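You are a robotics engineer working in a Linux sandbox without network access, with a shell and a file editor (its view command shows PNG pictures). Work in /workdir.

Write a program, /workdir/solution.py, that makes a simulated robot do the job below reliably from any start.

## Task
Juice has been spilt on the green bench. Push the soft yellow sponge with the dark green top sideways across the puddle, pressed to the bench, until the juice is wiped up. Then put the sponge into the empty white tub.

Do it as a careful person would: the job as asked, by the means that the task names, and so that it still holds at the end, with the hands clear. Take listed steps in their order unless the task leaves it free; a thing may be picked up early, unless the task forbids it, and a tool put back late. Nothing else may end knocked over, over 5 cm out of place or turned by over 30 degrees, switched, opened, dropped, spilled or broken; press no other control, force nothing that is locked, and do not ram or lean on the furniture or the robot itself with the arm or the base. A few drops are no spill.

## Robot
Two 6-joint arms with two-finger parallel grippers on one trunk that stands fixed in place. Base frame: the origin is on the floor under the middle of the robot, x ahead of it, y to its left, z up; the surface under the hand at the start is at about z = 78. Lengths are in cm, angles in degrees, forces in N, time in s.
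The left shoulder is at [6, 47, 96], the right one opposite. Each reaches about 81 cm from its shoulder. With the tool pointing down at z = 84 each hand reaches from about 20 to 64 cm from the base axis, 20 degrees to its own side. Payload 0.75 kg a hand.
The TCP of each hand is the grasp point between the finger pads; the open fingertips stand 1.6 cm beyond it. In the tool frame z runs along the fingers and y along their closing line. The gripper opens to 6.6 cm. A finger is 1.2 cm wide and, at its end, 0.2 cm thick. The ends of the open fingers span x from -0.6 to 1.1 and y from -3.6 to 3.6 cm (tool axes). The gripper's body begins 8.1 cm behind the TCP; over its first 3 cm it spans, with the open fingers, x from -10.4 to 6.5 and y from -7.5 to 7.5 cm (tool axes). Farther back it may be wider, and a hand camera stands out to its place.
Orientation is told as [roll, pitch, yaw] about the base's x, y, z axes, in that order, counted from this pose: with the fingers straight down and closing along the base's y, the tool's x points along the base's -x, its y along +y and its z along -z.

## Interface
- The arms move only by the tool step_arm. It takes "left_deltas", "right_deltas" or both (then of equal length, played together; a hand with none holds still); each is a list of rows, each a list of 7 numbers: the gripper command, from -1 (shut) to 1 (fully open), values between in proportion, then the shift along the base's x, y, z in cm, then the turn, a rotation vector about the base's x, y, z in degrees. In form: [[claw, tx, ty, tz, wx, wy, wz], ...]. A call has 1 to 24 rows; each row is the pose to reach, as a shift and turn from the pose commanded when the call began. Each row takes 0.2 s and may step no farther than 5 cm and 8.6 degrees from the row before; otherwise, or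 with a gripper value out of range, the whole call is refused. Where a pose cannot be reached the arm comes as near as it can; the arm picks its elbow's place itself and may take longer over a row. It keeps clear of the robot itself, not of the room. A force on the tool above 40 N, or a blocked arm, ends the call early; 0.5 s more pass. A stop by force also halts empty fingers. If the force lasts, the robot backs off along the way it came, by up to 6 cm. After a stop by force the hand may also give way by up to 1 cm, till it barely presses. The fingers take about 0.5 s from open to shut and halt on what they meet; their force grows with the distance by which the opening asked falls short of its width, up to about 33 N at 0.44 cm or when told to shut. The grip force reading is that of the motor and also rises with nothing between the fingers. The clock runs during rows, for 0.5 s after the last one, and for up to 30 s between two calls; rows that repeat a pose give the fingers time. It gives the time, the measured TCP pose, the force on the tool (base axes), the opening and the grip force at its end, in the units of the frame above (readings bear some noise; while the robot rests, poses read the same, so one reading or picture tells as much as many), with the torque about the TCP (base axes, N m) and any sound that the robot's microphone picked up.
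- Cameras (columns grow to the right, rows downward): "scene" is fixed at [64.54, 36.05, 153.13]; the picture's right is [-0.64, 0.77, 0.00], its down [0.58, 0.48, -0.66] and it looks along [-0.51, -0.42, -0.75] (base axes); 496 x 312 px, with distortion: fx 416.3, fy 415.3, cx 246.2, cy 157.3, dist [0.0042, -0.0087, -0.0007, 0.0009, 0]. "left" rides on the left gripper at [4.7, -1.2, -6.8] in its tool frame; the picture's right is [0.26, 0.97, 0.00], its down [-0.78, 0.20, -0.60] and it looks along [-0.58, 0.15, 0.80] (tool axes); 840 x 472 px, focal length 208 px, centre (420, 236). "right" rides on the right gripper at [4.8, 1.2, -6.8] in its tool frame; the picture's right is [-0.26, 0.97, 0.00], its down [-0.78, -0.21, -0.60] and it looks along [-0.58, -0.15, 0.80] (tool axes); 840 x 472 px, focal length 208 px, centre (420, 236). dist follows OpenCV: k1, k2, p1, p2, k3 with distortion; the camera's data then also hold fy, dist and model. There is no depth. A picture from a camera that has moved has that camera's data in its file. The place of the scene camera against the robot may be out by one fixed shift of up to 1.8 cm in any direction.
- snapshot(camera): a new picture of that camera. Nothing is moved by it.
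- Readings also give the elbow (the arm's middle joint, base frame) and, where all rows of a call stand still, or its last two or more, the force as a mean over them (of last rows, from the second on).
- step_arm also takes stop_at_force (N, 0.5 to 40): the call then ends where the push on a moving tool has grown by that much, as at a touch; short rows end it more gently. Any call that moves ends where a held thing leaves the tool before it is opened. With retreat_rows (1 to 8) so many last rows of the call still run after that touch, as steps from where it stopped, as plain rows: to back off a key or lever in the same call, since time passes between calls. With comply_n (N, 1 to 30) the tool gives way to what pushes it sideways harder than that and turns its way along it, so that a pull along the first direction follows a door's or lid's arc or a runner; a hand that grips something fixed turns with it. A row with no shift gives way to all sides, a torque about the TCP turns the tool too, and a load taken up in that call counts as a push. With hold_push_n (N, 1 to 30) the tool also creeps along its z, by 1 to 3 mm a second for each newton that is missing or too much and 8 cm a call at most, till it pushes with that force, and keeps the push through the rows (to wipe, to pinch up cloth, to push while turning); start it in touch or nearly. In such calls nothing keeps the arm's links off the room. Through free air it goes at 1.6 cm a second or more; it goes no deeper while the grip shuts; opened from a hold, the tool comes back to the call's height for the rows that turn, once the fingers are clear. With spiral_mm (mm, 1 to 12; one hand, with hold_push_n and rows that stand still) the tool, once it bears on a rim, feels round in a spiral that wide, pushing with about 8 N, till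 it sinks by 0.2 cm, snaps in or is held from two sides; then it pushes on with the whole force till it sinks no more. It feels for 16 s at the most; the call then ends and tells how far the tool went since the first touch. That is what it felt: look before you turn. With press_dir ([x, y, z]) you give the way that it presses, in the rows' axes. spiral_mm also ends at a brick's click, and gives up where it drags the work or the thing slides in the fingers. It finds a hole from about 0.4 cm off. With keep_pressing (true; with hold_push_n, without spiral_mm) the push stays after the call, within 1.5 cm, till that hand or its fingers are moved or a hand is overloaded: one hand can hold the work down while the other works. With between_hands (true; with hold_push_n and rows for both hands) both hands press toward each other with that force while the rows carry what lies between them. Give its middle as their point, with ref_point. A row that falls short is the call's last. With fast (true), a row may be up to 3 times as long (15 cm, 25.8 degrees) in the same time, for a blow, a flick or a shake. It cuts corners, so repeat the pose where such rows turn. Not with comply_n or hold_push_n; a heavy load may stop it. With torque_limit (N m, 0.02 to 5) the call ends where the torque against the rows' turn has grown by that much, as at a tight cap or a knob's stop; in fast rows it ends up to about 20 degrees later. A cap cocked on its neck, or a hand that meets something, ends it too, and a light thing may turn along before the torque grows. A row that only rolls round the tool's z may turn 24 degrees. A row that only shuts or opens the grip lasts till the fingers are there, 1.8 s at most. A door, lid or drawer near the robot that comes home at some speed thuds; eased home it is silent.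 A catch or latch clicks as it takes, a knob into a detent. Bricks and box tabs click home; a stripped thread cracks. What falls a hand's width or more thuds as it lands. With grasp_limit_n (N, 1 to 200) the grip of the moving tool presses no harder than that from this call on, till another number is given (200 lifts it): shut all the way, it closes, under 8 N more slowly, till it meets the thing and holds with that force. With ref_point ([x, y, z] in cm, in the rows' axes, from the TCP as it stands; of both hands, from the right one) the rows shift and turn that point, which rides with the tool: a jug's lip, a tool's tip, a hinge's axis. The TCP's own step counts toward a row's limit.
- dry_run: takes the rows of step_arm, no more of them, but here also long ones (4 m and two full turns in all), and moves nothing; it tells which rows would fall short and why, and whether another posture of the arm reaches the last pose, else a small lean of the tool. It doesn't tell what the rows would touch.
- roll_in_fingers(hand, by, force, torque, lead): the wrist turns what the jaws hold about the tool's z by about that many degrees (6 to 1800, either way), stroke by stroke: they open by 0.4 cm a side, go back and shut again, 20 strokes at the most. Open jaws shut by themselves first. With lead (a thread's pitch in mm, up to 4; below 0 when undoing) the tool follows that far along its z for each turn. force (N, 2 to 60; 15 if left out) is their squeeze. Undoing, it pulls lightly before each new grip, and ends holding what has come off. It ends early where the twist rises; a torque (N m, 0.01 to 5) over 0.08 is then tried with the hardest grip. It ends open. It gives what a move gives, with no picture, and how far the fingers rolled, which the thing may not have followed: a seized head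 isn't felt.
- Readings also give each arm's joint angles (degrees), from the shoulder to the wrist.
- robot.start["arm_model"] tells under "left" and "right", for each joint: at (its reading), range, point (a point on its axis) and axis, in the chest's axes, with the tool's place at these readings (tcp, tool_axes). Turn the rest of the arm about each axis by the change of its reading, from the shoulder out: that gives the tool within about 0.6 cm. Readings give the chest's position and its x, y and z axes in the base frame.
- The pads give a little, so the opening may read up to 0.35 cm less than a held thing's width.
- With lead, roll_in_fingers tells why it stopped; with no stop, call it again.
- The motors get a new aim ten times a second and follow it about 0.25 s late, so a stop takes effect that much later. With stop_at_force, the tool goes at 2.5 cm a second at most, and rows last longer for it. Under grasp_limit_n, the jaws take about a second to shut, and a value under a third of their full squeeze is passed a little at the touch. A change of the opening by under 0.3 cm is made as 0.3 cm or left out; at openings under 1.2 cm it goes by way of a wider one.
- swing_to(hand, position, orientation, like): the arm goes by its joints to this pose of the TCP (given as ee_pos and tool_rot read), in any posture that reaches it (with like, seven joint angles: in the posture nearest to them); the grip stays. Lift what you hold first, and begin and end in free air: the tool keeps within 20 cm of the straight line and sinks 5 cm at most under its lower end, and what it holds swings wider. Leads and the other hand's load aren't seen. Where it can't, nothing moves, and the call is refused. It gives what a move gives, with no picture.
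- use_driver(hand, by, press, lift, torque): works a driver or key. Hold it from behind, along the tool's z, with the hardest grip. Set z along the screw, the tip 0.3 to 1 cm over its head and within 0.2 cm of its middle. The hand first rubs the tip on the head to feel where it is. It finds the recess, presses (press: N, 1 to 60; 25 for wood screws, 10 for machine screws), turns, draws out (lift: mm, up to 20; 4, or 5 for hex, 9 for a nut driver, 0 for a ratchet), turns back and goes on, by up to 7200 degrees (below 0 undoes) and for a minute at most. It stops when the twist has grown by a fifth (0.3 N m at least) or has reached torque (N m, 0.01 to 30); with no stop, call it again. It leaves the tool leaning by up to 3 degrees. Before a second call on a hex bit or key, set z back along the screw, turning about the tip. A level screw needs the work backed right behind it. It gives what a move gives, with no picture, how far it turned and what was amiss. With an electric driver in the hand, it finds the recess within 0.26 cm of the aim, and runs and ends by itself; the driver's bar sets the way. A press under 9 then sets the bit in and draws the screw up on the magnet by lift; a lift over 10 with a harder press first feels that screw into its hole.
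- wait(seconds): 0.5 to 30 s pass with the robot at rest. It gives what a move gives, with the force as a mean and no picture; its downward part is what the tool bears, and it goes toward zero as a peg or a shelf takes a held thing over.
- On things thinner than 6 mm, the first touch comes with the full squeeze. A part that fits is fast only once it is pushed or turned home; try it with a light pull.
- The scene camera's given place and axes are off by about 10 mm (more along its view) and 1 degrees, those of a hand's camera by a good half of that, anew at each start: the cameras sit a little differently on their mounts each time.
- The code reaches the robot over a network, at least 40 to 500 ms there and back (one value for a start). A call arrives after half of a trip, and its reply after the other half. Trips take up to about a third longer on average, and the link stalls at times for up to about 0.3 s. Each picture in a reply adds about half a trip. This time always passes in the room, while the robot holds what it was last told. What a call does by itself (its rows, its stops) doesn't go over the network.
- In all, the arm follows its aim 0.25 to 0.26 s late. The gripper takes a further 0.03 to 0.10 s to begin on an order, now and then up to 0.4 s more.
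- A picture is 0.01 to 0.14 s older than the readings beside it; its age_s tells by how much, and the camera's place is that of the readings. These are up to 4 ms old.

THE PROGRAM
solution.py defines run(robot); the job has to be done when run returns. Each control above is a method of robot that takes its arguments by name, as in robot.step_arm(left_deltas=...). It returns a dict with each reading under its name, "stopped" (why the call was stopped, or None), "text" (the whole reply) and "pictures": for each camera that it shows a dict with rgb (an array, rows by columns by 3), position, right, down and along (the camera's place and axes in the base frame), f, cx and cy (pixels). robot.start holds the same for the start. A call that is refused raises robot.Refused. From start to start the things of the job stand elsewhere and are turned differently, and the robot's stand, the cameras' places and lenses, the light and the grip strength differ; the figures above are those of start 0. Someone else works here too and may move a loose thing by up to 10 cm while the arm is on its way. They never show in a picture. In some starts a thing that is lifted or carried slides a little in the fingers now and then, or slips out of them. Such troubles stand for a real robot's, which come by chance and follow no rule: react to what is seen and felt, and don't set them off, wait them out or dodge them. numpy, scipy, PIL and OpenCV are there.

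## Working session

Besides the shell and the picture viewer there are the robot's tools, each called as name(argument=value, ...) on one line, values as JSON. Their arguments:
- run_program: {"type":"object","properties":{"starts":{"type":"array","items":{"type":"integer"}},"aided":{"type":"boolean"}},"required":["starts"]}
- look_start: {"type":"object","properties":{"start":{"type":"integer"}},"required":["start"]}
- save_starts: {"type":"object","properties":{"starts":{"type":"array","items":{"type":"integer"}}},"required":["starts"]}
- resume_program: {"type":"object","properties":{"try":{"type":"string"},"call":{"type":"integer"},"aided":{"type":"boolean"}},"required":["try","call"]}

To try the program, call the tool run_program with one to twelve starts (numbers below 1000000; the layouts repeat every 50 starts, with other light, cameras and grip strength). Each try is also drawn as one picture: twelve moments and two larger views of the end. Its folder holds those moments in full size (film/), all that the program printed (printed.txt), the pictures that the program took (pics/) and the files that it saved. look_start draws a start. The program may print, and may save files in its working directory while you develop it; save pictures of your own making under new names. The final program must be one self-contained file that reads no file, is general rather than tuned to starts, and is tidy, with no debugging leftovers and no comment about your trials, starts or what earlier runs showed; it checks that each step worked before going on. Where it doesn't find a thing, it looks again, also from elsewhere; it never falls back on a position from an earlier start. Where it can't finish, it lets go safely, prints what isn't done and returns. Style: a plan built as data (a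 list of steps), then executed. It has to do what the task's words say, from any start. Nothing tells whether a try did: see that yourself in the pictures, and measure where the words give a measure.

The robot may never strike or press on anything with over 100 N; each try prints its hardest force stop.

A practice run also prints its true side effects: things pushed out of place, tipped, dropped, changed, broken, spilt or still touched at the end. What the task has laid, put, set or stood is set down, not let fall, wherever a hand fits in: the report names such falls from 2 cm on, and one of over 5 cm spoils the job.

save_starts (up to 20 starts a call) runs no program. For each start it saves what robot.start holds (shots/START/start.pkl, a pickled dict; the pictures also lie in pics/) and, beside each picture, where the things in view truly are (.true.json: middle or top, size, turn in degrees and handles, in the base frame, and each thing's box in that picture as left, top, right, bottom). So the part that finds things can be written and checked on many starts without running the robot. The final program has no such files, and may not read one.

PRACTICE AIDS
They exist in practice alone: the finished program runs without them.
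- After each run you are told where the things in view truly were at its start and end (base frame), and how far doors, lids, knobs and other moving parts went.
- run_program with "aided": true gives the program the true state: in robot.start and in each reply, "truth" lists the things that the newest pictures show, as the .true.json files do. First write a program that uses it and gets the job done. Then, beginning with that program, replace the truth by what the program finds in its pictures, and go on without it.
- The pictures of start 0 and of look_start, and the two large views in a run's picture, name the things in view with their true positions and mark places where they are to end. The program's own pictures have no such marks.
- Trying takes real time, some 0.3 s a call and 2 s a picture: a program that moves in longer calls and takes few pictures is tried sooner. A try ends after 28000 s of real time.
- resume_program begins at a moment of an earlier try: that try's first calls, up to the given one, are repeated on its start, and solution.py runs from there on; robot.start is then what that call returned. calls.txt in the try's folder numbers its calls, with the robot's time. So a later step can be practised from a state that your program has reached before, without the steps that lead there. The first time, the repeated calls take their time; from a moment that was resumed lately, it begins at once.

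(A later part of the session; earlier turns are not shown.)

run_program(starts=[35,85,52,76], aided=true)

```text
start 35: the program ran to its end; ended at 133 s after 98 calls; force stops 0; side effects: none; picture: runs/027_start35/film.png
truly, at the start (base frame, cm): sponge middle [41.9, -17.9, 79.6]; spare tub middle [35.7, 26.3, 80.7], turned -105.0 degrees; rubber stamp middle [59.0, -15.0, 81.9], turned -90.0 degrees; ink pad middle [59.6, -29.0, 78.9], turned 90.0 degrees; ink pad lid middle [67.0, -29.0, 79.5], turned to 180.0 degrees (shut 0.0, open 180.0)
truly, at the end (base frame, cm): sponge middle [35.9, 25.3, 80.0]; spare tub middle [35.8, 26.3, 80.7], turned -105.0 degrees; ink pad middle [59.6, -29.0, 78.9], turned 90.0 degrees; turquoise parts tub middle [64.7, 30.8, 81.7], turned 82.0 degrees; rubber stamp middle [59.0, -15.1, 81.9], turned -90.0 degrees; hinge lug middle [64.7, 24.7, 79.8], turned 20.0 degrees; hinge lug middle [64.0, 23.1, 79.8], turned 178.0 degrees; hinge lug middle [65.6, 22.3, 79.7], turned 99.0 degrees; hinge lug middle [67.2, 23.5, 78.5], turned 28.0 degrees; ink pad lid middle [67.0, -29.0, 79.5], turned to 180.0 degrees (shut 0.0, open 180.0); hinge lug middle [68.8, 27.2, 79.4], turned -37.0 degrees; hinge lug middle [68.7, 27.5, 79.8], turned -173.0 degrees; hinge lug middle [68.1, 25.2, 79.4], turned 167.0 degrees; white paper scrap middle [64.5, 14.5, 78.1], its own corners [[68.5, 13.6, 78.0], [66.4, 18.1, 78.0], [60.5, 15.4, 78.0], [62.6, 10.9, 78.0]], 100% lying open; hinge lug middle [68.3, 23.0, 79.4], turned 173.0 degrees; hinge lug middle [68.1, 21.8, 78.6], turned 111.0 degrees
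truly, parts that move: ink pad lid turns from 0 (shut) to 180 (open) degrees: 180 at the start, 180 to 180 on the way, 180 at the end
The juice is wiped up and the sponge is in the tub.

start 85: the program ran to its end; ended at 124 s after 96 calls; force stops 0; side effects: none; picture: runs/027_start85/film.png
truly, at the start (base frame, cm): sponge middle [41.9, -17.9, 79.6]; spare tub middle [35.7, 26.3, 80.7], turned -105.0 degrees; rubber stamp middle [59.0, -15.0, 81.9], turned -90.0 degrees; ink pad middle [59.6, -29.0, 78.9], turned 90.0 degrees; white paper scrap middle [64.5, 14.5, 78.1], its own corners [[68.5, 13.6, 78.0], [66.4, 18.1, 78.0], [60.5, 15.4, 78.0], [62.6, 10.9, 78.0]], 100% lying open; hinge lug middle [64.0, 23.1, 79.8], turned 178.0 degrees; hinge lug middle [64.7, 24.7, 79.8], turned 20.0 degrees; ink pad lid middle [67.0, -29.0, 79.5], turned to 180.0 degrees (shut 0.0, open 180.0); turquoise parts tub middle [64.7, 30.8, 81.7], turned 82.0 degrees; hinge lug middle [63.8, 29.7, 79.6], turned -165.0 degrees; hinge lug middle [67.2, 23.5, 78.5], turned 28.0 degrees; hinge lug middle [64.4, 30.1, 79.2], turned -164.0 degrees
truly, at the end (base frame, cm): sponge middle [35.7, 25.6, 80.0]; spare tub middle [35.7, 26.3, 80.7], turned -105.0 degrees; ink pad middle [59.6, -29.0, 78.9], turned 90.0 degrees; turquoise parts tub middle [64.7, 30.8, 81.7], turned 82.0 degrees; rubber stamp middle [59.0, -15.0, 81.9], turned -90.0 degrees; hinge lug middle [64.7, 24.7, 79.8], turned 20.0 degrees; hinge lug middle [64.0, 23.1, 79.8], turned 178.0 degrees; hinge lug middle [65.6, 22.3, 79.7], turned 99.0 degrees; hinge lug middle [67.2, 32.6, 79.3], turned -129.0 degrees; hinge lug middle [67.5, 34.9, 79.8], turned -13.0 degrees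; hinge lug middle [67.2, 23.5, 78.5], turned 28.0 degrees; ink pad lid middle [67.0, -29.0, 79.5], turned to 180.0 degrees (shut 0.0, open 180.0); hinge lug middle [68.8, 27.2, 79.4], turned -37.0 degrees; hinge lug middle [68.7, 27.5, 79.8], turned -173.0 degrees; hinge lug middle [68.1, 25.2, 79.4], turned 167.0 degrees; white paper scrap middle [64.5, 14.5, 78.1], its own corners [[68.5, 13.6, 78.0], [66.4, 18.1, 78.0], [60.5, 15.4, 78.0], [62.6, 10.9, 78.0]], 100% lying open
truly, parts that move: ink pad lid turns from 0 (shut) to 180 (open) degrees: 180 at the start, 180 to 180 on the way, 180 at the end
The juice is wiped up and the sponge is in the tub.

start 52: the program ran to its end; ended at 151 s after 97 calls; force stops 0; side effects: none; picture: runs/027_start52/film.png
truly, at the start (base frame, cm): sponge middle [42.6, -23.5, 79.6]; spare tub middle [30.5, 23.6, 80.7], turned -172.0 degrees; rubber stamp middle [54.0, -15.0, 81.9], turned -90.0 degrees; hinge lug middle [54.2, 26.0, 79.4], turned -39.0 degrees; hinge lug middle [55.8, 25.7, 79.2], turned 178.0 degrees; hinge lug middle [55.7, 27.9, 79.2], turned 125.0 degrees; hinge lug middle [54.8, 30.5, 79.2], turned 116.0 degrees; white paper scrap middle [59.5, 14.5, 78.1], its own corners [[63.5, 13.6, 78.0], [61.4, 18.1, 78.0], [55.5, 15.4, 78.0], [57.6, 10.9, 78.0]], 100% lying open; hinge lug middle [59.0, 23.1, 79.8], turned 178.0 degrees; hinge lug middle [58.4, 26.5, 79.4], turned 1.0 degrees; hinge lug middle [58.1, 27.4, 80.3], turned -43.0 degrees; ink pad middle [54.6, -29.0, 78.9], turned 90.0 degrees; hinge lug middle [59.7, 24.7, 79.8], turned 20.0 degrees; hinge lug middle [56.8, 30.2, 78.5], turned -178.0 degrees; hinge lug middle [58.9, 27.6, 78.6], turned 169.0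 degrees; hinge lug middle [56.0, 34.5, 80.0], turned 118.0 degrees
truly, at the end (base frame, cm): sponge middle [31.8, 24.3, 80.0]; spare tub middle [30.5, 23.6, 80.7], turned -172.0 degrees; hinge lug middle [54.8, 30.5, 79.2], turned 116.0 degrees; hinge lug middle [54.2, 26.0, 79.4], turned -39.0 degrees; hinge lug middle [54.2, 35.0, 79.7], turned 165.0 degrees; hinge lug middle [56.0, 34.5, 80.0], turned 118.0 degrees; hinge lug middle [55.7, 27.9, 79.2], turned 125.0 degrees; ink pad middle [54.6, -29.0, 78.9], turned 90.0 degrees; hinge lug middle [55.6, 36.7, 79.9], turned -76.0 degrees; hinge lug middle [56.5, 33.0, 78.6], turned 100.0 degrees; hinge lug middle [56.0, 39.8, 78.9], turned -92.0 degrees; hinge lug middle [56.8, 30.2, 78.5], turned -178.0 degrees; hinge lug middle [55.8, 25.7, 79.2], turned 178.0 degrees; hinge lug middle [56.4, 35.0, 79.2], turned -140.0 degrees; hinge lug middle [58.1, 27.4, 80.3], turned -43.0 degrees; turquoise parts tub middle [59.7, 30.8, 81.7], turned 82.0 degrees
truly, parts that move: ink pad lid turns from 0 (shut) to 180 (open) degrees: 180 at the start, 180 to 180 on the way, 180 at the end
The juice is wiped up and the sponge is in the tub.

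start 76: the program ran to its end; ended at 150 s after 100 calls; force stops 0; side effects: none; picture: runs/027_start76/film.png
truly, at the start (base frame, cm): sponge middle [32.7, -8.3, 79.6]; spare tub middle [34.9, 33.1, 80.7], turned 150.0 degrees; rubber stamp middle [54.0, -15.0, 81.9], turned -90.0 degrees; hinge lug middle [54.8, 30.5, 79.2], turned 116.0 degrees; hinge lug middle [55.7, 27.9, 79.2], turned 125.0 degrees; hinge lug middle [57.9, 23.1, 79.2], turned -18.0 degrees; hinge lug middle [58.1, 27.4, 80.3], turned -43.0 degrees; hinge lug middle [54.2, 35.0, 79.7], turned 165.0 degrees; hinge lug middle [59.0, 22.7, 79.5], turned 93.0 degrees; hinge lug middle [58.4, 26.5, 79.4], turned 1.0 degrees; hinge lug middle [56.0, 34.5, 80.0], turned 118.0 degrees; hinge lug middle [56.8, 30.2, 78.5], turned -178.0 degrees; ink pad middle [54.6, -29.0, 78.9], turned 90.0 degrees; hinge lug middle [59.0, 23.1, 79.8], turned 178.0 degrees; white paper scrap middle [59.5, 14.5, 78.1], its own corners [[63.5, 13.6, 78.0], [61.4, 18.1, 78.0], [55.5, 15.4, 78.0], [57.6, 10.9, 78.0]], 100% lying open; hinge lug middle [56.5, 33.0, 78.6], turned 100.0 degrees
truly, at the end (base frame, cm): sponge middle [35.4, 32.9, 80.0]; spare tub middle [34.9, 33.1, 80.7], turned 150.0 degrees; hinge lug middle [54.8, 30.5, 79.2], turned 116.0 degrees; hinge lug middle [54.2, 35.0, 79.7], turned 165.0 degrees; hinge lug middle [56.0, 34.5, 80.0], turned 118.0 degrees; hinge lug middle [55.7, 27.9, 79.2], turned 125.0 degrees; hinge lug middle [55.6, 36.7, 79.9], turned -76.0 degrees; hinge lug middle [56.5, 33.0, 78.6], turned 100.0 degrees; ink pad middle [54.6, -29.0, 78.9], turned 90.0 degrees; hinge lug middle [56.8, 30.2, 78.5], turned -178.0 degrees; hinge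 lug middle [56.0, 39.8, 78.9], turned -92.0 degrees; hinge lug middle [58.1, 27.4, 80.3], turned -43.0 degrees; hinge lug middle [56.4, 35.0, 79.2], turned -140.0 degrees; turquoise parts tub middle [59.7, 30.8, 81.7], turned 82.0 degrees; hinge lug middle [59.1, 35.8, 79.8], turned -39.0 degrees; hinge lug middle [58.9, 27.6, 78.6], turned 169.0 degrees
truly, parts that move: ink pad lid turns from 0 (shut) to 180 (open) degrees: 180 at the start, 180 to 180 on the way, 180 at the end
The juice is wiped up and the sponge is in the tub.
```

```bash
cd /workdir && ls && cat dev/ends.py && cat dev/build.py && python3 dev/ends.py 027_
```

```text
dev
pics
runs
shots
solution.py
src
start0
"""ends.py RUNPREFIX...: first and last scene frames side by side"""
import sys,glob,cv2,numpy as np
runs=[r for p in sys.argv[1:] for r in sorted(glob.glob(f'/workdir/runs/{p}*'))]
ims=[]
for r in runs:
    f=sorted(glob.glob(r+'/film/*.png'))
    for g in (f[0],f[-1]):
        im=cv2.resize(cv2.imread(g),(496,312))[60:,:]; cv2.putText(im,r.split('/')[-1]+' '+g.split('_')[-1][:-4],(4,16),0,0.55,(0,255,255),2); ims.append(im)
while len(ims)%4: ims.append(np.zeros_like(ims[0]))
cv2.imwrite('/workdir/dev/m0.png',np.vstack([np.hstack(ims[k:k+4]) for k in range(0,len(ims),4)]))
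"""python3 dev/build.py [debug] [extra.py]: joins src/* into solution.py"""
import sys,re
src=''.join(open(f'/workdir/src/{n}.py').read().rstrip('\n')+'\n\n\n' for n in('a_see','b_move','c_job')).rstrip('\n')+'\n'
if 'debug' in sys.argv:
    for x in sys.argv[2:]: src+='\n\n'+open(x).read()
    src+='\n\n'+open('/workdir/dev/wrap.py').read()
else:
    src=''.join(l for l in src.splitlines(True) if 'print("DBG' not in l)
open('/workdir/solution.py','w').write(src); compile(src,'solution.py','exec'); print(len(src.splitlines()),'lines')
```

```bash
cd /workdir && wc -l src/*.py && cat src/a_see.py
```

```text
  345 src/a_see.py
  204 src/b_move.py
  534 src/c_job.py
 1083 total
"""Wipe the spilt juice up with the sponge, then put the sponge into the white tub.

The right hand takes the sponge, wipes, and sets it down. Once the bench is seen to be dry, the hand
that reaches the tub takes the sponge there. Lengths are in cm, angles in degrees.
"""
from dataclasses import dataclass

import cv2
import numpy as np
from scipy.ndimage import distance_transform_edt, map_coordinates
from scipy.optimize import least_squares
from scipy.spatial.transform import Rotation

BENCH_Z = 78.0
CELL = 0.5                      # raster over the part of the bench that the arms can work on
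GRID = np.stack(np.meshgrid(np.arange(12, 72, CELL), np.arange(-56, 56, CELL), indexing="ij"), -1)

FINGER_TIP = 1.6                # how far the fingertips stand beyond the TCP
FULL_OPENING = 6.6
TOOL_DOWN = np.diag([-1.0, 1.0, -1.0])


class Trouble(Exception):
    """A step did not work."""


class OutOfReach(Trouble):
    """The hand cannot get to the sponge."""


# ---------------------------------------------------------------- geometry

def unit(vector):
    return vector / np.linalg.norm(vector)


def heading(yaw):
    return np.array([np.cos(np.radians(yaw)), np.sin(np.radians(yaw))])


def bearing(vector):
    return np.degrees(np.arctan2(vector[1], vector[0]))


def wrap(angle, period=360.0):
    return (angle + period / 2) % period - period / 2


def turn(rotation_vector):
    return Rotation.from_rotvec(rotation_vector, degrees=True).as_matrix()


def turn_between(first, second):
    return Rotation.from_matrix(second @ first.T).as_rotvec(degrees=True)


def make_pose(xy, z, yaw, lean=0.0, roll=0.0):
    """A hand pose. Lean tips the fingers toward the yaw's heading, roll about that heading."""
    return np.array([xy[0], xy[1], z, yaw, lean, roll], float)


def at_height(pose, z):
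    return make_pose(pose[:2], z, *pose[3:])


def frame(yaw):
    """The directions along and across this heading."""
    return np.array([heading(yaw), heading(yaw + 90)])


def shifted(pose, along, across=0.0):
    return make_pose(pose[:2] + np.array([along, across]) @ frame(pose[3]), *pose[2:])


def tool_axes(pose):
    return Rotation.from_euler("ZXY", [pose[3], pose[5], -pose[4]], degrees=True).as_matrix() @ TOOL_DOWN


def tip_pose(xy, height, yaw, lean, roll=0.0, finger=0):
    """The pose that puts a fingertip (-1 or 1), or the point between them (0), at this height over the bench."""
    pose = make_pose(xy, BENCH_Z + height, yaw, lean, roll)
    pose[:3] -= tool_axes(pose) @ [0, finger * FULL_OPENING / 2, FINGER_TIP]
    return pose


def cell_values(raster, points):
    """The values of a raster on GRID at bench points."""
    index = (np.asarray(points) - GRID[0, 0]) / CELL
    return map_coordinates(raster, [index[..., 0], index[..., 1]], order=1)


@dataclass(frozen=True)
class Shape:
    """A thing whose outline from above is a rounded rectangle."""
    name: str
    length: float
    width: float
    corner: float
    top: float                  # height of the outline over the bench
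    skirt: float                # how far the outline's colour reaches down the sides
    band: float                 # and how far inward

    def distance(self, points, xy, yaw):
        """Signed distance of points from the outline, below 0 inside."""
        over = np.abs((points - xy) @ frame(yaw).T) - [self.length / 2 - self.corner, self.width / 2 - self.corner]
        return np.linalg.norm(over.clip(0), axis=-1) + over.max(-1).clip(None, 0) - self.corner


SPONGE = Shape("sponge", 9.4, 6.4, 0.8, 3.2, 0.2, 3.3)
UPTURNED = Shape("upturned sponge", 9.4, 6.4, 0.8, 3.2, 2.3, 3.3)
TUB = Shape("white tub", 16.6, 12.55, 2.6, 5.45, 0.6, 1.7)


@dataclass
class Sighting:
    """Where a thing was seen, and what its outline tells about the hand that saw it."""
    shape: Shape
    xy: np.ndarray
    yaw: float
    coverage: float             # share of the outline that was seen
    tilt: np.ndarray
    rise: float

    @property
    def whole(self):
        return self.coverage > 0.55

    def agrees(self, other, distance, angle):
        return np.linalg.norm(self.xy - other.xy) < distance and abs(wrap(self.yaw - other.yaw, 180)) < angle


# ---------------------------------------------------------------- seeing

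def grow(mask, pixels):
    return cv2.dilate(np.uint8(mask), np.ones((2 * pixels + 1,) * 2, np.uint8)) > 0


def without_specks(mask):
    return cv2.morphologyEx(np.uint8(mask), cv2.MORPH_OPEN, np.ones((3, 3), np.uint8)) > 0


def contours(mask):
    return [c[:, 0] for c in cv2.findContours(np.uint8(mask), cv2.RETR_EXTERNAL, cv2.CHAIN_APPROX_NONE)[0]]


def balanced(rgb):
    """The picture, smoothed, and with the colour cast taken off that the room's pale things show."""
    smooth = cv2.GaussianBlur(np.float32(rgb) / 255, (0, 0), 0.8)
    tints = smooth / smooth[..., 1:2].clip(0.01)
    pale = (np.abs(tints - [1, 1, 0.94]) < 0.13).all(-1) & (smooth[..., 1] > 0.35) & (smooth.max(-1) < 0.95)
    return np.float32(smooth * [0.97, 1, 0.97] / np.median(tints[pale], 0)) if pale.sum() > 1000 else smooth


class View:
    """One picture, sorted into colours that are judged against the bench's own."""

    def __init__(self, picture, hand=None):
        self.hand = hand
        self.focal = np.array([picture["f"], picture.get("fy", picture["f"])])
        self.centre = np.array([picture["cx"], picture["cy"]])
        self.position = np.array(picture["position"], float)
        self.axes = np.array([picture["right"], picture["down"], picture["along"]]).T
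        if hand:
            self.tcp, self.tool = hand.read_tool()
        hue, self.saturation, self.value = cv2.split(cv2.cvtColor(balanced(picture["rgb"]), cv2.COLOR_RGB2HSV))
        teal = (hue > 150) & (hue < 185) & (self.saturation > 0.4) & (self.value > 0.15)
        bench_hue, bench_value = (np.median(hue[teal]), np.median(self.value[teal])) if teal.any() else (172, 0.4)
        light = self.value / bench_value
        coloured = self.saturation * light > 0.12
        self.robot = ~coloured & (light < 1.1)
        self.black = ~coloured & (light < 0.62)
        self.bench = coloured & (hue > bench_hue - 19) & (hue < bench_hue + 14) & (light < 1.9)
        self.green = without_specks(coloured & (hue > bench_hue - 54) & (hue <= bench_hue - 19))
        self.yellow = coloured & (hue >= 43) & (hue < 75) & (self.saturation > 0.3)
        self.orange = (hue > 15) & (hue < 43) & (self.saturation > 0.25) & (light > 0.6)
        self.floor = coloured & (hue >= 75) & (hue <= bench_hue - 54)
        self.white = (self.saturation < 0.27) & (light > 1.2) & ~self.bench

    def camera(self, tilt=None, rise=None):
        """The camera's true place and axes, given the errors of the hand that carries it."""
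        if not self.hand:
            return self.position, self.axes
        error = self.hand.error(self.tcp, tilt)
        arm = self.position + self.tool @ self.hand.mount - self.tcp
        return self.tcp + [0, 0, self.hand.rise if rise is None else rise] + error @ arm, error @ self.axes

    def on_plane(self, pixels, height, tilt=None, rise=None):
        """Where the pixels' rays meet the plane at this height over the bench, and how far off."""
        position, axes = self.camera(tilt, rise)
        rays = np.c_[(pixels - self.centre) / self.focal, np.ones(len(pixels))] @ axes.T
        depth = (BENCH_Z + height - position[2]) / np.minimum(rays[:, 2], -1e-3)
        return position[:2] + depth[:, None] * rays[:, :2], depth

    def from_above(self, mask, height=0.0):
        """A mask redrawn on GRID, as if all of it lay at this height over the bench."""
        position, axes = self.camera()
        local = (np.dstack([GRID, np.full(GRID.shape[:2], BENCH_Z + height)]) - position) @ axes
        pixels = np.float32(self.centre + self.focal * local[..., :2] / np.maximum(local[..., 2:], 1e-3))
        pixels[local[..., 2] < 1] = -9
        return cv2.remap(np.float32(mask), pixels.clip(-9, 9999), None, cv2.INTER_LINEAR)

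    def area(self, mask, height, zone):
        """The cm² of a mask that lie, at this height, within a zone of GRID."""
        return self.from_above(mask, height)[zone].sum() * CELL ** 2

    def find(self, shape):
        """The tub, or the sponge whichever side up."""
        return self.outline(shape) or (self.outline(UPTURNED) if shape is SPONGE else None)

    def outline(self, shape, expected=None):
        """A shape is matched roughly from above, unless its place and yaw are given, and then fitted."""
        body, beside = {SPONGE: (self.green, self.bench | self.yellow | self.white),
                        UPTURNED: (without_specks(self.yellow), self.bench | self.green | self.white),
                        TUB: (self.white, self.bench)}[shape]
        camera, _ = self.camera()
        steep = np.linalg.norm(GRID - camera[:2], axis=-1) < 2.3 * (camera[2] - BENCH_Z - shape.top)
        evidence = self.from_above(body, shape.top) - self.from_above(beside & ~body, shape.top)
        rough = expected or self.match(evidence * steep, shape)
        if rough is None or not body.any():
            return None
        behind = beside if shape is SPONGE else beside | self.floor
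        usable = grow(without_specks(behind & ~body), 3) & ~grow(without_specks(self.black), 3)
        usable[:2] = usable[-2:] = usable[:, :2] = usable[:, -2:] = False
        edge = np.concatenate(contours(body))
        return self.fit(edge[usable[edge[:, 1], edge[:, 0]]], shape, *rough)

    @staticmethod
    def match(evidence, shape):
        """The place and yaw at which the evidence is for the thing inside its outline, against it around."""
        span = int(np.hypot(shape.length, shape.width) / 2 / CELL) + 4
        offsets = CELL * (np.indices((2 * span + 1,) * 2).transpose(1, 2, 0) - span)
        best, rough = 0.2, None
        for yaw in range(0, 180, 9):
            distance = shape.distance(offsets, np.zeros(2), yaw)
            inside, around = (distance < -0.2) & (distance > -shape.band), (distance > 0.4) & (distance < 2.0)
            scores = []
            for zone, sign in ((inside, 1), (around, -1)):
                vote = sign * evidence
                scores.append(cv2.filter2D(np.where(vote > 0, vote, 2 * vote), -1, np.float32(zone / zone.sum()),
                                           borderType=cv2.BORDER_CONSTANT))
            score = np.minimum((scores[0] + scores[1]) / 2, 2 * np.minimum(*scores))
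            if score.max() > best:
                best, rough = score.max(), (GRID.reshape(-1, 2)[score.argmax()], float(yaw))
        return rough

    def fit(self, edge, shape, xy, yaw):
        """Fit the outline to edge pixels; its known size also tells the hand's tilt and height."""
        known = np.r_[self.hand.tilt, self.hand.rise] if self.hand else np.zeros(3)
        doubt = self.hand.doubt if self.hand else np.ones(3)

        def misses(guess, pixels):
            layers = []
            for height in (shape.top, shape.top - shape.skirt):
                points, depth = self.on_plane(pixels, height, guess[3:5], guess[5])
                layers.append(shape.distance(points, guess[:2], guess[2]) * self.focal[0] / depth)
            return np.minimum(*layers) + 0.5

        def cost(guess, pixels, scale):
            miss = misses(guess, pixels)
            tempered = np.sign(miss) * scale * np.sqrt(np.log1p((miss / scale) ** 2))
            return np.r_[tempered * np.sqrt(60 / len(pixels)), (guess[3:] - known) / doubt]

        guess = np.r_[xy, yaw, known]
        for gate, scale in ((1.5, 4.0), (0.6, 1.2)):
            points, _ = self.on_plane(edge, shape.top, guess[3:5], guess[5])
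            near = edge[np.abs(shape.distance(points, guess[:2], guess[2])) < gate]
            if len(near) < 25:
                return None
            guess = least_squares(cost, guess, args=(near[::1 + len(near) // 250], scale), max_nfev=25).x
        points, _ = self.on_plane(near[np.abs(misses(guess, near)) < 2], shape.top, guess[3:5], guess[5])
        coverage = len(np.unique(bearing((points - guess[:2]).T) // 10)) / 36
        if coverage < 0.33:
            return None
        return Sighting(shape, guess[:2], guess[2], coverage, guess[3:5], guess[5])

    def juice(self):
        """The orange patches on the bench, largest first."""
        patches = []
        for contour in contours(cv2.morphologyEx(np.uint8(self.orange), cv2.MORPH_CLOSE, np.ones((5, 5), np.uint8))):
            outline, _ = self.on_plane(contour, 0.1)
            if len(contour) < 6 or (outline < GRID[0, 0]).any() or (outline > GRID[-1, -1]).any():
                continue
            filled = cv2.fillPoly(np.zeros(self.orange.shape, np.uint8), [contour], 1)
            core = (cv2.erode(filled, np.ones((3, 3), np.uint8)) > 0) & (self.saturation > 0.4)
            low, middle, high = np.percentile(self.value[core], [10, 50, 90]) if core.any() else (0, 1, 1)
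            hidden = grow(filled, 3) & self.black
            whole = not hidden.any() and not (filled[[0, -1]].any() or filled[:, [0, -1]].any())
            patches.append(Patch(outline, cv2.contourArea(np.float32(outline)), high - low < 0.27 * middle, whole))
        return sorted(patches, key=lambda patch: -patch.area)

    def puddle(self):
        return next((patch for patch in self.juice() if patch.smooth and patch.area > 5), None)

    def mount_shift(self):
        """How far the camera sits from its given place, told by the open fingertips, or None."""
        corners = np.array([[0.6, side * FULL_OPENING / 2, FINGER_TIP] for side in (-1, 1)])

        def project(points, shift):
            local = ((np.asarray(points) - shift) @ self.tool.T + self.tcp - self.position) @ self.axes
            return self.centre + self.focal * local[:, :2] / local[:, 2:]

        seen = []
        for corner in corners:
            rim = [0.3, 0.7 * np.sign(corner[1]), -1]
            tip, on_end, on_rim = project([corner, corner - [1, 0, 0], corner + rim], np.zeros(3))
            end, rim = unit(on_end - tip), unit(on_rim - tip)
            window = cv2.circle(np.zeros(self.black.shape, np.uint8), tuple(int(c) for c in tip), 60, 1, -1)
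            blobs = contours(without_specks(window & self.black))
            if not blobs:
                return None
            finger = max(blobs, key=cv2.contourArea)
            tip = finger[np.argmin(finger @ (end + rim))]
            lines = [self.dark_edge(tip, end, -rim, np.arange(2, 12)), self.dark_edge(tip, rim, -end, np.arange(4, 26))]
            seen.append(np.linalg.lstsq(*map(np.array, zip(*lines)), rcond=None)[0])
        result = least_squares(lambda shift: (project(corners, shift) - seen).ravel(), np.zeros(3))
        return result.x if np.abs(result.fun).max() < 2 and np.abs(result.x).max() < 2 else None

    def dark_edge(self, start, along, outward, steps):
        """The line (normal, offset) at which a finger's edge gives way to the lighter background."""
        across = np.arange(-6, 6.1, 0.5)
        for _ in range(2):
            normal = np.array([-along[1], along[0]])
            normal *= np.sign(normal @ outward)
            samples = start + steps[:, None, None] * along + across[None, :, None] * normal
            rising = np.diff(map_coordinates(self.value, [samples[..., 1], samples[..., 0]], order=1))
            weight = (rising - 0.6 * rising.max(1, keepdims=True)).clip(0) + 1e-9
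            offsets = weight @ (across[1:] - 0.25) / weight.sum(1)
            slope, offset = np.polyfit(steps, offsets, 1) if len(steps) > 15 else (0, np.median(offsets))
            start, along = start + offset * normal, unit(along + slope * normal)
        return normal, normal @ start


@dataclass
class Patch:
    """An orange patch on the bench."""
    outline: np.ndarray
    area: float
    smooth: bool                # evenly lit, as a liquid is and wood is not
    whole: bool                 # not cut by the picture's border or a finger

    @property
    def xy(self):
        return (self.outline.min(0) + self.outline.max(0)) / 2
```

View /workdir/dev/m0.png

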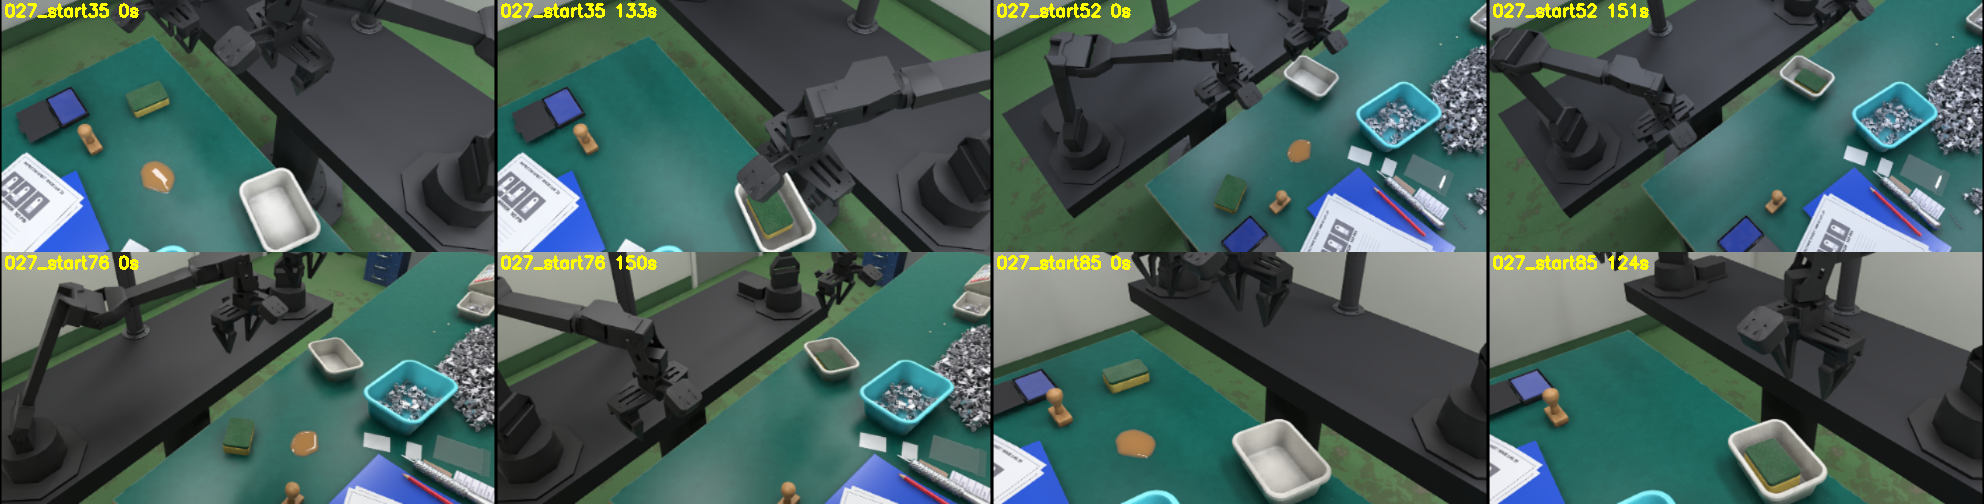

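```bash
cd /workdir && cat src/b_move.py
```

```text
# ---------------------------------------------------------------- moving

JOINTS = [0, 1, 3, 4, 5, 6]     # the readings' third joint is fixed
SLACK = np.array([0.15, 0.8, 0.45, 0.3, 0.3, 0.2])   # how far friction keeps each joint behind its aim
WRIST_LENGTH = 20.0
WRIST_REACH = 58.0              # from the shoulder, with the elbow still bent
CAMERA_PLACE = np.array([4.8, 0.0, -6.8])
LEANS = np.arange(0.0, 39.0, 2.0)
LOOK_Z = BENCH_Z + 20
TRAVEL_Z = BENCH_Z + 12         # the open fingers pass over the things on the bench
MOST_ROWS = 20
FIRST_DOUBT, LATER_DOUBT = np.array([4.0, 4.0, 0.6]), np.array([1.5, 1.5, 0.3])   # of a hand's tilt and height


class Hand:
    """One arm. It is sent to true poses; what it has learnt about its own errors is taken off."""

    def __init__(self, robot, side, readings):
        self.robot, self.side, self.readings = robot, side, readings
        model, chest = robot.start["arm_model"][side], np.array(robot.start["chest position"])
        self.model_angles = np.array(model["at"])[JOINTS]
        self.model_points = np.array(model["point"])[JOINTS] + chest
        self.model_axes = np.array(model["axis"])[JOINTS]
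        self.model_tool = np.array(model["tcp"]) + chest, np.array(model["tool_axes"]).T
        self.shoulder = self.model_points[1]
        self.opening = FULL_OPENING
        self.drag = np.zeros(6)                 # the side, -1 to 1, on which each joint's slack is taken up
        self.mount, self.mount_shifts = np.zeros(3), []
        self.tilt, self.rise, self.doubt = np.zeros(2), 0.0, FIRST_DOUBT
        self.view(robot.start["pictures"][side])

    def read(self, name):
        return self.readings[f"{self.side}_{name}"]

    def read_tool(self):
        axes = Rotation.from_euler("xyz", self.read("tool_rot"), degrees=True).as_matrix() @ TOOL_DOWN
        return np.array(self.read("ee_pos")), axes

    def azimuth(self, point):
        return bearing(point[:2] - self.shoulder[:2])

    def error(self, point, tilt=None):
        """The turn from the read to the true tool. It goes round with the arm."""
        tilt, azimuth = self.tilt if tilt is None else tilt, self.azimuth(point)
        return turn(np.r_[tilt[0] * heading(azimuth) + tilt[1] * heading(azimuth + 90), 0])

    @property
    def pose(self):
        tcp, axes = self.read_tool()
        yaw, roll, pitch = Rotation.from_matrix(self.error(tcp) @ axes @ TOOL_DOWN).as_euler("ZXY", degrees=True)
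        return make_pose(tcp, tcp[2] + self.rise, self.azimuth(tcp) + wrap(yaw - self.azimuth(tcp)), -pitch, roll)

    @property
    def holds(self):
        return self.opening < FULL_OPENING and self.read("gripper_force") > 1.0

    def reaches(self, pose, spare=0.0):
        lean, roll = heading(pose[4]), heading(pose[5])
        fingers = np.r_[lean[1] * heading(pose[3]) + lean[0] * roll[1] * heading(pose[3] + 90), -lean[0] * roll[0]]
        wrist = pose[:3] - WRIST_LENGTH * fingers
        return np.linalg.norm(wrist - self.shoulder) < WRIST_REACH - spare

    def pose_along(self, xy, z, yaw, leans=LEANS, spare=0.0):
        """The most upright pose within reach that heads outward along the line of this yaw, or None."""
        yaw = self.azimuth(xy) + wrap(yaw - self.azimuth(xy), 180)
        poses = (make_pose(xy, z, yaw, lean) for lean in leans)
        return next((pose for pose in poses if self.reaches(pose, spare)), None)

    def pose_to_see(self, xy, z=LOOK_Z):
        """A pose from which this bench point shows clear of the fingers, or None."""
        yaw = self.azimuth(xy)
        for lean in LEANS:
            camera = tool_axes(make_pose(xy, z, yaw, lean)) @ CAMERA_PLACE
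            ahead = (z + camera[2] - BENCH_Z) * np.tan(np.radians(lean + 8))
            pose = make_pose(xy - camera[:2] - ahead * heading(yaw), z, yaw, lean)
            if self.reaches(pose):
                return pose
        return None

    def view(self, picture=None):
        view = View(picture or self.robot.snapshot(camera=self.side)["pictures"][self.side], self)
        if self.opening == FULL_OPENING and view.tcp[2] > BENCH_Z + 6 and len(self.mount_shifts) < 7:
            shift = view.mount_shift()
            if shift is not None:
                self.mount_shifts.append(shift)
                self.mount = np.median(self.mount_shifts, 0)
        return view

    def learn(self, sighting):
        """Take over the tilt and height errors from a thing whose outline was well seen."""
        change = np.r_[sighting.tilt - self.tilt, sighting.rise - self.rise]
        if (np.abs(change) < 2 * self.doubt).all():
            self.tilt, self.rise, self.doubt = sighting.tilt, sighting.rise, LATER_DOUBT
        else:
            self.doubt = FIRST_DOUBT

    def kinematics(self, angles):
        """The tool's place and axes at these joint angles, and its Jacobian per degree."""
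        axes, origin, joints = np.eye(3), np.zeros(3), []
        for point, axis, change in zip(self.model_points, self.model_axes, angles - self.model_angles):
            joints.append((axes @ point + origin, axes @ axis))
            turned = axes @ turn(axis * change)
            axes, origin = turned, origin + (axes - turned) @ point
        tcp = axes @ self.model_tool[0] + origin
        points, directions = map(np.array, zip(*joints))
        return tcp, axes @ self.model_tool[1], np.c_[np.radians(np.cross(directions, tcp - points)), directions].T

    def joints_for(self, tcp, axes, angles):
        weight = np.array([1, 1, 1, 0.35, 0.35, 0.35])
        for _ in range(4):
            at, at_axes, jacobian = self.kinematics(angles)
            weighted, miss = weight[:, None] * jacobian, weight * np.r_[tcp - at, turn_between(at_axes, axes)]
            angles = angles + np.linalg.solve(weighted.T @ weighted + 1e-3 * np.eye(6), weighted.T @ miss)
        return angles, jacobian

    def aims(self, poses, in_air):
        """What to command for the poses. In free air, each aim leads the joints by their slack."""
        angles, aims = np.array(self.read("joint angles"))[JOINTS], []
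        for pose in poses:
            tcp, axes = pose[:3] - [0, 0, self.rise], self.error(pose).T @ tool_axes(pose)
            reached, jacobian = self.joints_for(tcp, axes, angles)
            if aims and in_air:
                self.drag += (np.sign(reached - angles) - self.drag) * np.minimum(1, np.abs(reached - angles) / 0.3)
            angles, lead = reached, jacobian @ (SLACK * self.drag)
            aim = tcp + lead[:3], turn(lead[3:]) @ axes
            if aims:
                shift, swing = aim[0] - aims[-1][0], turn_between(aims[-1][1], aim[1])
                if np.linalg.norm(shift) > 4.9 or np.linalg.norm(swing) > 8.5:
                    aims.append((aim[0] - shift / 2, turn(-swing / 2) @ aim[1]))
            aims.append(aim)
        return aims

    def follow(self, waypoints, step=3.0, **options):
        """Go through the poses, by rows of at most this step."""
        for _ in range(5):
            poses = [self.pose]
            for goal in waypoints:
                change = goal - poses[-1]
                rows = max(np.linalg.norm(change[:3]) / step, np.linalg.norm(change[3:]) / min(7, 4 * step))
                poses += list(np.linspace(poses[-1], goal, max(1, int(np.ceil(rows))) + 1)[1:])
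            aims = self.aims(poses, in_air=not options)
            batches = (aims[first:first + 1 + MOST_ROWS] for first in range(0, len(aims) - 1, MOST_ROWS))
            if all(self.send([np.r_[tcp - start[0], turn_between(start[1], axes)] for tcp, axes in rest], **options)
                   for start, *rest in batches):
                return
            if not self.holds:
                raise Trouble(f"the sponge slipped out of the {self.side} hand")
            passed = np.linalg.norm((np.array(poses) - self.pose) * [1, 1, 1, 0.2, 0.2, 0.2], axis=1).argmin()
            waypoints = poses[passed + 1:] or poses[-1:]
        raise Trouble(f"the sponge keeps sliding in the {self.side} hand")

    def go(self, pose, tolerance=1.5, step=3.0, via=()):
        self.follow([*via, pose], step)
        for _ in range(2):
            if np.linalg.norm(self.pose[:3] - pose[:3]) > tolerance:
                self.follow([pose], step)
        if np.linalg.norm(self.pose[:3] - pose[:3]) > tolerance + 1.5:
            raise Trouble(f"the {self.side} hand did not get where it was sent")

    def glide(self, pose):
        """Go slowly and in short legs, each of which makes up for what the one before has strayed."""
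        start = self.pose
        for share in (0.15, 0.35, 0.65, 1.0):
            self.follow([start + share * (pose - start)], step=0.6)

    def above(self, pose, z):
        """The pose at this height, drawn toward the shoulder as far as the reach demands."""
        pose = at_height(pose, z)
        while not self.reaches(pose, -1.0):
            pose[:2] -= 0.5 * heading(self.azimuth(pose))
        return pose

    def lift(self, z, step=2.0):
        self.go(self.above(self.pose, z), step=step)

    def travel(self, pose, tolerance=1.5):
        """Go to a pose over the things on the bench."""
        here = self.pose
        far = np.linalg.norm(pose[:2] - here[:2]) > 3 or abs(pose[3] - here[3]) > 20
        self.go(pose, tolerance, via=[self.above(end, TRAVEL_Z) for end in (here, pose) if far and end[2] < TRAVEL_Z])

    def set_opening(self, opening):
        """On the soft sponge, the opening sets the squeeze."""
        openings = np.linspace(self.opening, opening, 4)[1:]
        self.opening = opening
        for _ in range(3):
            if self.send([np.zeros(6)] * len(openings), openings):
                return
            openings = [opening] * 2

    def send(self, moves, openings=None, **options):
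        """Run the rows. False if they ended because the sponge gave in the fingers, which it may do without leaving."""
        openings = [self.opening] * len(moves) if openings is None else openings
        rows = [[float(2 * opening / FULL_OPENING - 1), *map(float, move)] for opening, move in zip(openings, moves)]
        try:
            reply = self.robot.step_arm(**{f"{self.side}_deltas": rows}, **options)
        except self.robot.Refused as refusal:
            raise Trouble(f"a move was refused ({refusal})") from refusal
        self.readings.update(reply)
        if reply["stopped"]:
            self.drag[:] = 0
            if "held thing" not in reply["stopped"]:
                raise Trouble(f"a move was stopped ({reply['stopped']})")
        return not reply["stopped"]
```

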